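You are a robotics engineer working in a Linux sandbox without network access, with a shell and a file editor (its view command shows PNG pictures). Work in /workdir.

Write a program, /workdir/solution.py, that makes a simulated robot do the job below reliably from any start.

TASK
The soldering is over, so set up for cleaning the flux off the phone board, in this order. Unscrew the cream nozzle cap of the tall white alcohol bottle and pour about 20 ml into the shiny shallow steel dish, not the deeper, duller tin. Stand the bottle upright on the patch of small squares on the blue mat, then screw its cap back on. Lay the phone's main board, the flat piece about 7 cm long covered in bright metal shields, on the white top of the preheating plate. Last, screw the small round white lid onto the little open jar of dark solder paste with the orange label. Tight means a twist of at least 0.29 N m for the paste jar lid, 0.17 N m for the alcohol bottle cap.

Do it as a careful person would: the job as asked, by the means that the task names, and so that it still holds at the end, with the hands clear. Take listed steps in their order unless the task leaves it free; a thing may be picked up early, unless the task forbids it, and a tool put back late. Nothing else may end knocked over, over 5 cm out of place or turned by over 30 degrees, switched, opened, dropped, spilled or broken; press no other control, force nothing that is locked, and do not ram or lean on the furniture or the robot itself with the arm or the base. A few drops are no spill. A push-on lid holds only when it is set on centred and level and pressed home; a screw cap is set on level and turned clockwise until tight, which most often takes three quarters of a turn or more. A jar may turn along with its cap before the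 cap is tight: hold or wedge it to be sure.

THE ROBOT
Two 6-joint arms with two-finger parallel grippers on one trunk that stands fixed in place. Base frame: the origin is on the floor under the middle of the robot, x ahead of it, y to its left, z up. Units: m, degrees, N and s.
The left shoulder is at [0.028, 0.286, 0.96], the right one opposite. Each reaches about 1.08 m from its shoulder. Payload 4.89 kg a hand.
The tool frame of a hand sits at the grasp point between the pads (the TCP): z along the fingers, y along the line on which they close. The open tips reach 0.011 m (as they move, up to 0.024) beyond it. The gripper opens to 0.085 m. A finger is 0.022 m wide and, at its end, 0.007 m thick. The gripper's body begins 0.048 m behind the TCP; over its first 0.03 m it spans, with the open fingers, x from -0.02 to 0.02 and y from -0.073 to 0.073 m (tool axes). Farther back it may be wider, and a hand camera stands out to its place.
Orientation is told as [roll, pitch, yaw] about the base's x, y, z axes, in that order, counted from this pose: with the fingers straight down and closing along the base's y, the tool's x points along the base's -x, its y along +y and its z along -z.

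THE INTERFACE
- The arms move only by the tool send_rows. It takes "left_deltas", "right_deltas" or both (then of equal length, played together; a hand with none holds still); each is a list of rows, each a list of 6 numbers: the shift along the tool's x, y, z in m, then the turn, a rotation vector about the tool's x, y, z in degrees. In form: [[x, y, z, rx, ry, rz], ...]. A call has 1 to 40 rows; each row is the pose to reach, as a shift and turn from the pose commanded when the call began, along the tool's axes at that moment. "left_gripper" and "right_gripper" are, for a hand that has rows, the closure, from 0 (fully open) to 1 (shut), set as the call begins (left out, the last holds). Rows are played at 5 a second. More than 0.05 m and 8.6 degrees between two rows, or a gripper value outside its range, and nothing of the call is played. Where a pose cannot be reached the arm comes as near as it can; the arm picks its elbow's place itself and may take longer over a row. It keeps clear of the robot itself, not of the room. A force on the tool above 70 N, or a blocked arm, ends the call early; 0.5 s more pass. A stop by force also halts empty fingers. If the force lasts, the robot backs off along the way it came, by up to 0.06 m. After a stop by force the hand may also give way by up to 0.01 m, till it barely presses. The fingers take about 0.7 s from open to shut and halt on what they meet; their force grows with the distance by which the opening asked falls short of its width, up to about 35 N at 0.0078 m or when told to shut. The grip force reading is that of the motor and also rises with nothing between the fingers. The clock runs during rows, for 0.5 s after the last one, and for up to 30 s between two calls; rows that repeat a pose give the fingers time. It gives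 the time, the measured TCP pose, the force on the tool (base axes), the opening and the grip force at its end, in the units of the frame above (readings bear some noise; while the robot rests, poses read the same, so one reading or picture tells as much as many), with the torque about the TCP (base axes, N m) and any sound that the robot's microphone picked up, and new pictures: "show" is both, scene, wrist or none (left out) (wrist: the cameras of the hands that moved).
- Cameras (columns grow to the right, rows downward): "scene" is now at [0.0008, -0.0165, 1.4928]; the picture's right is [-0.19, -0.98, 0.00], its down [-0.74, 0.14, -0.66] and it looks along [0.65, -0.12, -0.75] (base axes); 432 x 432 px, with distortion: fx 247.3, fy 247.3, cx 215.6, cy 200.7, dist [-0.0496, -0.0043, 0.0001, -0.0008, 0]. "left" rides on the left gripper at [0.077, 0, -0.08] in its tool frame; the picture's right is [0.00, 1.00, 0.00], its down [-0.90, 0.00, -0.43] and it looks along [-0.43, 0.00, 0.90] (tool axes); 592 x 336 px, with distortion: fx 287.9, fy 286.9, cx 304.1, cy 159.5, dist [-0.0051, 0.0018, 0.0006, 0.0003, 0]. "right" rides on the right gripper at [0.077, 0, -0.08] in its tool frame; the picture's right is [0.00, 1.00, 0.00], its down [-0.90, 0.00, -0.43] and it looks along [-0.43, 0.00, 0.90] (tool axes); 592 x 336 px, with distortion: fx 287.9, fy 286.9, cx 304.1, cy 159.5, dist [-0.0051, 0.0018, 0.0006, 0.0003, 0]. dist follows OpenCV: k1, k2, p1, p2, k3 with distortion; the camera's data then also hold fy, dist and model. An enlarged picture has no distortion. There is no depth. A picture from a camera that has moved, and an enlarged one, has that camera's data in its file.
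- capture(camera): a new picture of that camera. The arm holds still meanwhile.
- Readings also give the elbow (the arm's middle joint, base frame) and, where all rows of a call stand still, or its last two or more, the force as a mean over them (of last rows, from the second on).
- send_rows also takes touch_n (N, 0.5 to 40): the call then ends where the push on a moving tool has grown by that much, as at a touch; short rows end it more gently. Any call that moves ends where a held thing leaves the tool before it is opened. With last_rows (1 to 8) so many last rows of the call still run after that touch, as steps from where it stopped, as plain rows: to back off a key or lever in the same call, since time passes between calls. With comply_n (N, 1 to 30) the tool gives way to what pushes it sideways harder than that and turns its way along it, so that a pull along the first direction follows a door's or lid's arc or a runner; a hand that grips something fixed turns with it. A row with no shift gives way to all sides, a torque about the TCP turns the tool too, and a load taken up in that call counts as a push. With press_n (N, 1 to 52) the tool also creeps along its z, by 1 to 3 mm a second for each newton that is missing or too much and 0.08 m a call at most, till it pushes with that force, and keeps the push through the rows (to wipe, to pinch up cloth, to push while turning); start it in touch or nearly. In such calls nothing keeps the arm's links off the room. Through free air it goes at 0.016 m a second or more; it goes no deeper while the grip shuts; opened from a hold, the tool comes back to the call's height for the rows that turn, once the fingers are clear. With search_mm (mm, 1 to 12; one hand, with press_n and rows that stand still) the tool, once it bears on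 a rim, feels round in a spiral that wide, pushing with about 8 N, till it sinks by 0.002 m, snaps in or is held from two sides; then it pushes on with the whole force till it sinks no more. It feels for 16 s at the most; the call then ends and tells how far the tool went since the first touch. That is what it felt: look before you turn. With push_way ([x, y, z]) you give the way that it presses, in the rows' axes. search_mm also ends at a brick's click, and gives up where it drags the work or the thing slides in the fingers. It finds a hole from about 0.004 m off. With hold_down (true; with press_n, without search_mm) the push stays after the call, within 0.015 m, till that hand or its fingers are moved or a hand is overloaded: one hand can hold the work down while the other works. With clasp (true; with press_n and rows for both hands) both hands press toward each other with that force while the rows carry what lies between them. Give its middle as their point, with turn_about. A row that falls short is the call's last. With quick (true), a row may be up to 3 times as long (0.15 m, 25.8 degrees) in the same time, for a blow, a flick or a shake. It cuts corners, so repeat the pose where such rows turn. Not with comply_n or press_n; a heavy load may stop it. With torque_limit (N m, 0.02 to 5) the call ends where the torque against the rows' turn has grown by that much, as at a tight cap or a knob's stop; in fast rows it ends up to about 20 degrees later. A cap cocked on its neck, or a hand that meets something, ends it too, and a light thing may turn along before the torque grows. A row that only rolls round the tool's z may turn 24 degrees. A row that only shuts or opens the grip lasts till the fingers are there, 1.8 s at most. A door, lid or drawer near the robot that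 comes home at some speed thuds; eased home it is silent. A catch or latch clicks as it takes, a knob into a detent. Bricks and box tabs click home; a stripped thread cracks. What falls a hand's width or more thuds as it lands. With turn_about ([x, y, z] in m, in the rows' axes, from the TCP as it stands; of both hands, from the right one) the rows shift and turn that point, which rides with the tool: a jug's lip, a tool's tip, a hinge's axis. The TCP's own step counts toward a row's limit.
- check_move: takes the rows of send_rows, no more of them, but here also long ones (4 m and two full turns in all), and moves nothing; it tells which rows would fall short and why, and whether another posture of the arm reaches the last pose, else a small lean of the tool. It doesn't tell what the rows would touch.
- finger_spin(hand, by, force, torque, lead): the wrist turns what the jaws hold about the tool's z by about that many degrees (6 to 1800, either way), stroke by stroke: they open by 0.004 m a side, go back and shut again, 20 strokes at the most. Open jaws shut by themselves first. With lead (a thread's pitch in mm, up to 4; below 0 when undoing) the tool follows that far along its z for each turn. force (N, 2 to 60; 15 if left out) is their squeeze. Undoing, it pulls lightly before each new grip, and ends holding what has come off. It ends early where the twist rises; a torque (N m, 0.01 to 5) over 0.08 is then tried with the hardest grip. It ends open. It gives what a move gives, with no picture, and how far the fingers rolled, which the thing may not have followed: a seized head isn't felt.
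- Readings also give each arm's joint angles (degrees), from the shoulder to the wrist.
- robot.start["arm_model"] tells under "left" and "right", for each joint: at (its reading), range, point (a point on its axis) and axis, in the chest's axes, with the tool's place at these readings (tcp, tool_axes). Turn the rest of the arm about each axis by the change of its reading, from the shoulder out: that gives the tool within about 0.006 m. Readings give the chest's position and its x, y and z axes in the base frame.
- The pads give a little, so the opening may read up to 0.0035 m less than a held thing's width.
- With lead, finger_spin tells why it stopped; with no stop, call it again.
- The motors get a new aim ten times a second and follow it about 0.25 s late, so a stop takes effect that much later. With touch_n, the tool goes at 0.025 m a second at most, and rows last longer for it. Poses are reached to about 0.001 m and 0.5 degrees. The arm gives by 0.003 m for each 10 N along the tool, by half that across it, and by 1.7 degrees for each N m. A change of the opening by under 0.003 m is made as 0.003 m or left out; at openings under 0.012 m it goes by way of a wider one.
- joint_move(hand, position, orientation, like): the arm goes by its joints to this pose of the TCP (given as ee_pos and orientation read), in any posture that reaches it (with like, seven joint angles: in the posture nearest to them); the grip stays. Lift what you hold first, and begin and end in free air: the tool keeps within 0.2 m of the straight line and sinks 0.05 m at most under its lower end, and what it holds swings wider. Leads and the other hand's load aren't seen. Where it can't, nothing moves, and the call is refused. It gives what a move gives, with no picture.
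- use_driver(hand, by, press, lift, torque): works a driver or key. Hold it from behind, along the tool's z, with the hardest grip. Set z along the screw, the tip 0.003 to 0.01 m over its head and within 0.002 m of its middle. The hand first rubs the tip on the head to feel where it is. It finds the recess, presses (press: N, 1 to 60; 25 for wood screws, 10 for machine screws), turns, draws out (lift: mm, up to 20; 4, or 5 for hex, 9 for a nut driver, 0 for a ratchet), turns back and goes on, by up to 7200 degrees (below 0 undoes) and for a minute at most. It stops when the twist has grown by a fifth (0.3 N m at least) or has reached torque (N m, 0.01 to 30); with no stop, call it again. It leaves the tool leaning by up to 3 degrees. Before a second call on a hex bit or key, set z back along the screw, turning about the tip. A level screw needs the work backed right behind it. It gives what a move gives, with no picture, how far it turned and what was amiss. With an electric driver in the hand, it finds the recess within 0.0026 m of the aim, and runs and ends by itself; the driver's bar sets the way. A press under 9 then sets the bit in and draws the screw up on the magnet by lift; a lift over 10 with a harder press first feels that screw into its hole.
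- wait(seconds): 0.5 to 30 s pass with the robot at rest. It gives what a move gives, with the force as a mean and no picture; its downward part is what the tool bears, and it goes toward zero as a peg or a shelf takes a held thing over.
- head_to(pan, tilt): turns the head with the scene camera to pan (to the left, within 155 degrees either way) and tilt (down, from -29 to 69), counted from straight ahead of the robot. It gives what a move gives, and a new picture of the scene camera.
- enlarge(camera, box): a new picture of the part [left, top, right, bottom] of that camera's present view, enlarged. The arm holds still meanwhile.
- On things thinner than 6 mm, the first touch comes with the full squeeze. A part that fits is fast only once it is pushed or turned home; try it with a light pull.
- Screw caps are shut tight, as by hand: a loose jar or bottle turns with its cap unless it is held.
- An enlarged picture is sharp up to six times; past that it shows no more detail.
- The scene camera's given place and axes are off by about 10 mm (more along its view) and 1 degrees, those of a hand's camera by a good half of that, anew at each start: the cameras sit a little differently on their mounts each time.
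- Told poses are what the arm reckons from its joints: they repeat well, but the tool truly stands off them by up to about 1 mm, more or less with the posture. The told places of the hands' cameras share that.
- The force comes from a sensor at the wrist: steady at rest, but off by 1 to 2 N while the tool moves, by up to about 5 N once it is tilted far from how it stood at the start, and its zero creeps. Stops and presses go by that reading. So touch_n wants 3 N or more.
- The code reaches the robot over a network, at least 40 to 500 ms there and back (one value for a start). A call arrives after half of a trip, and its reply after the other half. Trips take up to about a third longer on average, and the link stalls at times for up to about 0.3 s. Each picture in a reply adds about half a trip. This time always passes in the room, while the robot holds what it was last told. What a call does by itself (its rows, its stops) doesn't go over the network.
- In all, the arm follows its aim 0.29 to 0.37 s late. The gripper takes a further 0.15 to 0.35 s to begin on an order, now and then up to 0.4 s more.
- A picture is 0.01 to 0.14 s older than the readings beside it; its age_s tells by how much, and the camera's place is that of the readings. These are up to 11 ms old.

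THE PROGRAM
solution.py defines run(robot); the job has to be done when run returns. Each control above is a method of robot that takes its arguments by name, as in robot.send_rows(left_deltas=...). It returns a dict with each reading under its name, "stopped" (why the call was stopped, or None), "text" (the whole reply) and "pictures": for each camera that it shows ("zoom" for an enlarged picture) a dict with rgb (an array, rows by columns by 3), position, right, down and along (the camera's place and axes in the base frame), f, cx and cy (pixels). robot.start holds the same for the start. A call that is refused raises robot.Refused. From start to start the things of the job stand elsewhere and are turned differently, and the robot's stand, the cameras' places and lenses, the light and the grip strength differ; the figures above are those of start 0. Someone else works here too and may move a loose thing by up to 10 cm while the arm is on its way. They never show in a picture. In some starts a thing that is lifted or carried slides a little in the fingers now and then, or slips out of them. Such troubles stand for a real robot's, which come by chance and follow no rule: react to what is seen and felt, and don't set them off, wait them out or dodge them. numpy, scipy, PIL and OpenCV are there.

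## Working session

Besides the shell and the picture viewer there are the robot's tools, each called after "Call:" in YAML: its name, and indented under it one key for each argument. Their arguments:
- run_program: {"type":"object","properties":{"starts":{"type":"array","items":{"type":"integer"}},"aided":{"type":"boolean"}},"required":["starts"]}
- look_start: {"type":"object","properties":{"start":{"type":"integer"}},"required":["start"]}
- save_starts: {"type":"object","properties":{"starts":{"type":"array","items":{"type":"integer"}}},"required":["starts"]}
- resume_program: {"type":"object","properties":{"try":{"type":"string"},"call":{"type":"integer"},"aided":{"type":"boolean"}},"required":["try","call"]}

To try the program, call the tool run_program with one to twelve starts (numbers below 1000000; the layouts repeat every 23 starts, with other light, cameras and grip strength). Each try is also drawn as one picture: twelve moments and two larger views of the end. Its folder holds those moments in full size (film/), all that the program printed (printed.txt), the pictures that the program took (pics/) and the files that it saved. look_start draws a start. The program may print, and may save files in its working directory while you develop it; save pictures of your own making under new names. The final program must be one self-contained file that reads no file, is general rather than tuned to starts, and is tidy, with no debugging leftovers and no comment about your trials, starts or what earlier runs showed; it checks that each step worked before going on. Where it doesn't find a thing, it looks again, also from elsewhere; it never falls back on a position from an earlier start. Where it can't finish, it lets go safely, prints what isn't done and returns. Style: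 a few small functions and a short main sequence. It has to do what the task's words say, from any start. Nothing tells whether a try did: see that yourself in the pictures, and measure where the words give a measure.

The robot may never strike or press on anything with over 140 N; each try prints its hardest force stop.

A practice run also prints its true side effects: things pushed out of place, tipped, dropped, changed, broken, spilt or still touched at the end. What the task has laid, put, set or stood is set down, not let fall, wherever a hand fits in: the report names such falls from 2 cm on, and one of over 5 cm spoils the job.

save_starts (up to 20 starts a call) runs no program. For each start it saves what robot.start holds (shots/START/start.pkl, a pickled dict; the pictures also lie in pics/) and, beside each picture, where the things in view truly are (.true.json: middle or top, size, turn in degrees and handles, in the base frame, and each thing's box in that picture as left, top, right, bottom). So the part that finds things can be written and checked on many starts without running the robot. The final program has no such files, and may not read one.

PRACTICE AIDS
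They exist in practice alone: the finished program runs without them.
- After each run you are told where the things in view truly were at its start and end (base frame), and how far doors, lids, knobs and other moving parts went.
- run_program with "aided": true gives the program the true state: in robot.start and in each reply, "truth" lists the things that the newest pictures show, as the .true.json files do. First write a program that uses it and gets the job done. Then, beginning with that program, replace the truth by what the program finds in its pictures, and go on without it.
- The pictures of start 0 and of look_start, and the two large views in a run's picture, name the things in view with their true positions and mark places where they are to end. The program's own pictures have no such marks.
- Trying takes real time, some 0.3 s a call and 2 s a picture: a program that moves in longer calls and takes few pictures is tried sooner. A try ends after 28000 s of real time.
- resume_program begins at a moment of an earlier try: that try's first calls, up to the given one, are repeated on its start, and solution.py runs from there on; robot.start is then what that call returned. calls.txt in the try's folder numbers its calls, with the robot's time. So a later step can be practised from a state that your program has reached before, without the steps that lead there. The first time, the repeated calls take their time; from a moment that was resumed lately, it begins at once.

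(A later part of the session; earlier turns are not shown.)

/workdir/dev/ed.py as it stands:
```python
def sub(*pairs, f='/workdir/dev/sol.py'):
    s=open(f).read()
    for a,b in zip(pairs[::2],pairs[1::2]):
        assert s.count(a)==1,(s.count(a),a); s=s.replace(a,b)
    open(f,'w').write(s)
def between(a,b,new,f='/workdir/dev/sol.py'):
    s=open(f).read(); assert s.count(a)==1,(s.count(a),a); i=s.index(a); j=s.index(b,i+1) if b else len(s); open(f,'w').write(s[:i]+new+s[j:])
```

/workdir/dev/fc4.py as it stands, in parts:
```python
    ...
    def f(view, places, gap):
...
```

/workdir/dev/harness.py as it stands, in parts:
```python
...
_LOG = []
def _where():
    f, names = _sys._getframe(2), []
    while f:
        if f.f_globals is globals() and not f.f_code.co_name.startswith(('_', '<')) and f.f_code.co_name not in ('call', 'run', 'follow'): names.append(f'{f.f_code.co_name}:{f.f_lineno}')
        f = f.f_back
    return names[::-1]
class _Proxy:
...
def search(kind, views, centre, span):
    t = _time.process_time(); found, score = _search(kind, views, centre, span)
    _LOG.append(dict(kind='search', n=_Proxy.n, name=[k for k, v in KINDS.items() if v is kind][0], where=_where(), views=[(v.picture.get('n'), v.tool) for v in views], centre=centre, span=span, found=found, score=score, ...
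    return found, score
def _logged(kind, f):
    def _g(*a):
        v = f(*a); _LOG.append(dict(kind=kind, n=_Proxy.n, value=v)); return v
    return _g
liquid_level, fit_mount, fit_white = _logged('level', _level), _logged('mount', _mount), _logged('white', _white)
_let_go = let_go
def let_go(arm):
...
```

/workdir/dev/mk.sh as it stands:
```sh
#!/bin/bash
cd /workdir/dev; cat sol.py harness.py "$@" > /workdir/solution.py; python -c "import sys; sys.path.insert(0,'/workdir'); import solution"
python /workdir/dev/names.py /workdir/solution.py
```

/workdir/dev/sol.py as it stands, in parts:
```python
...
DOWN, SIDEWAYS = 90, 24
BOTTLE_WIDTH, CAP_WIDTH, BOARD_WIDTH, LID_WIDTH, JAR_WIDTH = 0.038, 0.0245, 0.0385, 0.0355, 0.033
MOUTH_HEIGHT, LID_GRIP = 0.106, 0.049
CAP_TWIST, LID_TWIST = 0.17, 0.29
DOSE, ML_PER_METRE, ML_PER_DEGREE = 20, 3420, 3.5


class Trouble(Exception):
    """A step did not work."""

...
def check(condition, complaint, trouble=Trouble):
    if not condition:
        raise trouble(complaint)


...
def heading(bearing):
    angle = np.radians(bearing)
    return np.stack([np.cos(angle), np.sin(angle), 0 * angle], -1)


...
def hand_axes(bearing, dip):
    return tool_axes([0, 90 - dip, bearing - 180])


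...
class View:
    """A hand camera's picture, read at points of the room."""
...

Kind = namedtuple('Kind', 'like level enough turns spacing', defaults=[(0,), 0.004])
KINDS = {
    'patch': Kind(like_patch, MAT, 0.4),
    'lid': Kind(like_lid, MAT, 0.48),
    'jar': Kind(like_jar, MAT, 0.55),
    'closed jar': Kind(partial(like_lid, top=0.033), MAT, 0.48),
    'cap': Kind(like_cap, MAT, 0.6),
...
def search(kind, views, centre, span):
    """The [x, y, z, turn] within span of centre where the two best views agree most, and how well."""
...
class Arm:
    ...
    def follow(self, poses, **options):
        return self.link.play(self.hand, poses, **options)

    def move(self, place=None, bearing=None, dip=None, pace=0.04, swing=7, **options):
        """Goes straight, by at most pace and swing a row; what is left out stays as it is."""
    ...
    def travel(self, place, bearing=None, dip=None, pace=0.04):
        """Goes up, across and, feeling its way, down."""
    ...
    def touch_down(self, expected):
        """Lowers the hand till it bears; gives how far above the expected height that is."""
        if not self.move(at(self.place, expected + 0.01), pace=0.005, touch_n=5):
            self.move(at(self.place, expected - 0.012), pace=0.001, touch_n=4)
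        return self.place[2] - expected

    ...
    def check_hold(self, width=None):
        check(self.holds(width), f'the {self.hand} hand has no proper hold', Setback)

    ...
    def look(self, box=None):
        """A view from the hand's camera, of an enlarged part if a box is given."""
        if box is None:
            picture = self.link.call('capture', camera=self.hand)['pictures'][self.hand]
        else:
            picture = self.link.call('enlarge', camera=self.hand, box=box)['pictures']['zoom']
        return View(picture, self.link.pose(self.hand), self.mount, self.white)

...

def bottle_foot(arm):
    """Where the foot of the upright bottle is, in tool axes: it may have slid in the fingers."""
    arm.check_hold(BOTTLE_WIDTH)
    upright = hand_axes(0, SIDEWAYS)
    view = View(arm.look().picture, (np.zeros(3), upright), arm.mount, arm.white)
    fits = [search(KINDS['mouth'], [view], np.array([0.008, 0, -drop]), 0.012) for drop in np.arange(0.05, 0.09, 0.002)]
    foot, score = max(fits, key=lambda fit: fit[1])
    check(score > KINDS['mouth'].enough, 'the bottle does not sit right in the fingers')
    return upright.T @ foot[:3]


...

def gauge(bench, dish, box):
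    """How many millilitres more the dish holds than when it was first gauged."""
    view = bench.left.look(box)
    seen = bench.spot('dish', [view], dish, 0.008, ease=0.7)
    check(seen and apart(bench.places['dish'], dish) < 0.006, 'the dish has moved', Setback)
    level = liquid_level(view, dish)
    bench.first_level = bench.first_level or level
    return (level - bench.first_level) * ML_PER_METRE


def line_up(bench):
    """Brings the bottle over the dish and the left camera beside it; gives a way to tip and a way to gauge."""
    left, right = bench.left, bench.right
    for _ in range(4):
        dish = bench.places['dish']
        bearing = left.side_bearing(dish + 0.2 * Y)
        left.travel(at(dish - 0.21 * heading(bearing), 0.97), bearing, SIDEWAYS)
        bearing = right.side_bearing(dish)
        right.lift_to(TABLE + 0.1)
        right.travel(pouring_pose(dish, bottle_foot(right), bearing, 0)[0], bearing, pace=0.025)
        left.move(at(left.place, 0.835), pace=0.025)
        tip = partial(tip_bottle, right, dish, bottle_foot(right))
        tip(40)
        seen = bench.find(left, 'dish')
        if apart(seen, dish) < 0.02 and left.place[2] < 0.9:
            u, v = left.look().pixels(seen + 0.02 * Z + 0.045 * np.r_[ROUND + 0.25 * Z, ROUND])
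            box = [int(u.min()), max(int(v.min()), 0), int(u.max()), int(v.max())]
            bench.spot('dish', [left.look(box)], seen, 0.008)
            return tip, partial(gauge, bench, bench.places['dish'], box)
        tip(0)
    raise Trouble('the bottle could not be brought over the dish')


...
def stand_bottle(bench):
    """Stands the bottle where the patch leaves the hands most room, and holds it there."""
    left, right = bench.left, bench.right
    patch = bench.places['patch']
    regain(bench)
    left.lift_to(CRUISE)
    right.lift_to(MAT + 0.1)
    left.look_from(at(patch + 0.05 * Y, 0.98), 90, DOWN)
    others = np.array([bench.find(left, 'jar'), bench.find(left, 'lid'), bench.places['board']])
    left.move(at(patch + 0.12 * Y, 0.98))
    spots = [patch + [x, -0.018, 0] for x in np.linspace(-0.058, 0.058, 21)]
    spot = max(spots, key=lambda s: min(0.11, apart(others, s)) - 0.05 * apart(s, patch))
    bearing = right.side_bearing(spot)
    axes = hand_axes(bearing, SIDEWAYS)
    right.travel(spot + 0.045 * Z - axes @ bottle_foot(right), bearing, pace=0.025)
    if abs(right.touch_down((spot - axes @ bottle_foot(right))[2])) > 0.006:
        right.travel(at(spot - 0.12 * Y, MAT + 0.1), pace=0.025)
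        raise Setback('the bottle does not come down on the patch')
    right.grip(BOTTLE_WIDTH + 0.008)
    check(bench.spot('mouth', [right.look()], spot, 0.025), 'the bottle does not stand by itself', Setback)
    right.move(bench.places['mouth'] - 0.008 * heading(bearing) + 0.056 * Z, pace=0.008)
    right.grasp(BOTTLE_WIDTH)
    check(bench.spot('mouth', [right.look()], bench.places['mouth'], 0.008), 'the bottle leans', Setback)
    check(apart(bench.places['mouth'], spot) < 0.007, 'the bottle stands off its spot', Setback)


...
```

```bash
cd /workdir/dev && python - <<'E'
from ed import *
between('def bottle_foot(arm):','def gauge(','''def bottle_seat(arm):
    """The dip at which the held bottle is upright, and its foot in tool axes: it may have slid in the fingers."""
    arm.check_hold(BOTTLE_WIDTH)
    picture, fits = arm.look().picture, []
    for dip in range(SIDEWAYS - 4, SIDEWAYS + 17, 4):
        axes = hand_axes(0, dip)
        view = View(picture, (np.zeros(3), axes), arm.mount, arm.white)
        for drop in np.arange(0.05, 0.09, 0.001):
            foot, score = search(KINDS['mouth'], [view], np.array([0.005, 0, -drop]), 0.012)
            fits.append((score, Seat(dip, axes.T @ foot[:3])))
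    score, seat = max(fits, key=lambda fit: fit[0])
    check(score > KINDS['mouth'].enough, 'the bottle does not sit right in the fingers')
    return seat


def pouring_pose(dish, seat, bearing, tilt):
    """The hand's pose that tips the bottle by tilt with its lip over the dish and its body clear of the rim."""
    lip = seat.foot + hand_axes(0, seat.dip).T @ [0.009, 0, MOUTH_HEIGHT]
    rise = max(MOUTH_HEIGHT * np.cos(np.radians(tilt)), 0) + 0.0105 * np.sin(np.radians(tilt))
    axes = hand_axes(bearing, seat.dip + tilt)
    return dish - 0.003 * heading(bearing) + (0.047 + rise) * Z - axes @ lip, axes


def tip_bottle(arm, dish, seat, tilt, rest=0):
    now = arm.dip - seat.dip
    tilts = np.linspace(now, tilt, int(abs(tilt - now) / 6) + 3)
    poses = [pouring_pose(dish, seat, arm.bearing, step) for step in tilts]
    arm.follow(poses + poses[-1:] * rest)


''')
sub("right.travel(pouring_pose(dish, bottle_foot(right), bearing, 0)[0], bearing, pace=0.025)",
"""seat = bottle_seat(right)
        right.travel(pouring_pose(dish, seat, bearing, 0)[0], bearing, seat.dip, pace=0.025)""",
"partial(tip_bottle, right, dish, bottle_foot(right))","partial(tip_bottle, right, dish, bottle_seat(right))",
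"""    axes = hand_axes(bearing, SIDEWAYS)
    right.travel(spot + 0.045 * Z - axes @ bottle_foot(right), bearing, pace=0.025)
    if abs(right.touch_down((spot - axes @ bottle_foot(right))[2])) > 0.006:
""","""    for height in (0.05, 0.03):
        seat = bottle_seat(right)
        standing = spot - hand_axes(bearing, seat.dip) @ seat.foot
        right.travel(standing + height * Z, bearing, seat.dip, pace=0.025)
    if abs(right.touch_down(standing[2])) > 0.006:
""",
"right.move(bench.places['mouth'] - 0.008 * heading(bearing) + 0.056 * Z, pace=0.008)","right.move(bench.places['mouth'] - 0.008 * heading(bearing) + 0.056 * Z, dip=SIDEWAYS, pace=0.008)",
"""DOSE, ML_PER_METRE, ML_PER_DEGREE = 20, 3420, 3.5
""","""DOSE, ML_PER_METRE, ML_PER_DEGREE = 20, 3420, 3.5

Kind = namedtuple('Kind', 'like level enough turns spacing', defaults=[(0,), 0.004])
Seat = namedtuple('Seat', 'dip foot')
""",
"""Kind = namedtuple('Kind', 'like level enough turns spacing', defaults=[(0,), 0.004])
KINDS""","KINDS")
sub("    _LOG.append(dict(kind='search'","    if 'bottle_seat' not in _where()[-1]: _LOG.append(dict(kind='search'",
"_let_go = let_go","bottle_seat = _logged('seat', lambda a, f=bottle_seat: f(a))\n_let_go = let_go",
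"_LOG.append(dict(kind=kind, n=_Proxy.n, value=v))","_LOG.append(dict(kind=kind, n=_Proxy.n, value=tuple(v) if kind == 'seat' else v))",f='harness.py')
E
./mk.sh; sed -n '/^def stand_bottle/,/^def cap_bottle/p' sol.py; cat x8.py x9.py
```

```text
undefined set() unused set()
def stand_bottle(bench):
    """Stands the bottle where the patch leaves the hands most room, and holds it there."""
    left, right = bench.left, bench.right
    patch = bench.places['patch']
    regain(bench)
    left.lift_to(CRUISE)
    right.lift_to(MAT + 0.1)
    left.look_from(at(patch + 0.05 * Y, 0.98), 90, DOWN)
    others = np.array([bench.find(left, 'jar'), bench.find(left, 'lid'), bench.places['board']])
    left.move(at(patch + 0.12 * Y, 0.98))
    spots = [patch + [x, -0.018, 0] for x in np.linspace(-0.058, 0.058, 21)]
    spot = max(spots, key=lambda s: min(0.11, apart(others, s)) - 0.05 * apart(s, patch))
    bearing = right.side_bearing(spot)
    for height in (0.05, 0.03):
        seat = bottle_seat(right)
        standing = spot - hand_axes(bearing, seat.dip) @ seat.foot
        right.travel(standing + height * Z, bearing, seat.dip, pace=0.025)
    if abs(right.touch_down(standing[2])) > 0.006:
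        right.travel(at(spot - 0.12 * Y, MAT + 0.1), pace=0.025)
        raise Setback('the bottle does not come down on the patch')
    right.grip(BOTTLE_WIDTH + 0.008)
    check(bench.spot('mouth', [right.look()], spot, 0.025), 'the bottle does not stand by itself', Setback)
    right.move(bench.places['mouth'] - 0.008 * heading(bearing) + 0.056 * Z, dip=SIDEWAYS, pace=0.008)
    right.grasp(BOTTLE_WIDTH)
    check(bench.spot('mouth', [right.look()], bench.places['mouth'], 0.008), 'the bottle leans', Setback)
    check(apart(bench.places['mouth'], spot) < 0.007, 'the bottle stands off its spot', Setback)


def cap_bottle(bench):

# practice of the recoveries: the harness itself opens a hand at a chosen moment
_PLANS = PLANS
_plain = Link.play
_seen = {}
def _play(self, hand, poses, **options):
    w = [x.split(':')[0] for x in _where()]
    for plan in list(_todo):
        fn, count, who = plan
        if fn in w and not options and 'regain' not in w:
            _seen[plan] = _seen.get(plan, 0) + 1
            if _seen[plan] >= count and self.readings[who + '_finger_force'] > 5 and 'slide_board' not in w and 'screw' not in w and 'unscrew' not in w and 'resume' not in w:
                _todo.remove(plan); width = self.readings[who + '_grip_width']
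                for g in (width + 0.008, width - 0.012):
                    self.call('send_rows', **{who + '_deltas': [[0] * 6] * 8, who + '_gripper': 1 - g / 0.085})
                print('dropped', plan, 'at', _Proxy.n)
                raise Setback('practice drop')
    return _plain(self, hand, poses, **options)
Link.play = _play
_run0 = _run
def _run(robot):
    global _todo
    _todo = list(_PLANS[int(abs(robot.start['left_ee_pos'][0]) * 1e4 + abs(robot.start['right_ee_pos'][1]) * 1e4) % len(_PLANS)])
    _run0(robot)

# practice of the recoveries: the harness itself opens a hand at a chosen moment
_PLANS = [[('line_up', 1, 'left'), ('carry_board', 19, 'right'), ('start_lid', 6, 'left'), ('close_jar', 2, 'left')], [('line_up', 4, 'right'), ('carry_board', 20, 'right'), ('start_lid', 7, 'left'), ('close_jar', 26, 'left')], [('stand_bottle', 2, 'left'), ('carry_board', 19, 'right'), ('start_lid', 5, 'left'), ('close_jar', 2, 'left')], [('stand_bottle', 6, 'right'), ('carry_board', 18, 'right'), ('start_lid', 6, 'left'), ('close_jar', 1, 'left')], [('line_up', 3, 'left'), ('carry_board', 19, 'right'), ('start_lid', 6, 'left'), ('close_jar', 1, 'left')]]
_plain = Link.play
_seen = {}
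def _play(self, hand, poses, **options):
    w = [x.split(':')[0] for x in _where()]
    for plan in list(_todo):
        fn, count, who = plan
        if fn in w and not options and 'regain' not in w:
            _seen[plan] = _seen.get(plan, 0) + 1
            if _seen[plan] >= count and self.readings[who + '_finger_force'] > 5 and 'slide_board' not in w and 'screw' not in w and 'unscrew' not in w and 'resume' not in w:
                _todo.remove(plan); width = self.readings[who + '_grip_width']
                for g in (width + 0.008, width - 0.012):
                    self.call('send_rows', **{who + '_deltas': [[0] * 6] * 8, who + '_gripper': 1 - g / 0.085})
                print('dropped', plan, 'at', _Proxy.n)
                raise Setback('practice drop')
    return _plain(self, hand, poses, **options)
Link.play = _play
_run0 = _run
def _run(robot):
    global _todo
    _todo = list(_PLANS[int(abs(robot.start['left_ee_pos'][0]) * 1e4 + abs(robot.start['right_ee_pos'][1]) * 1e4) % len(_PLANS)])
    _run0(robot)
```

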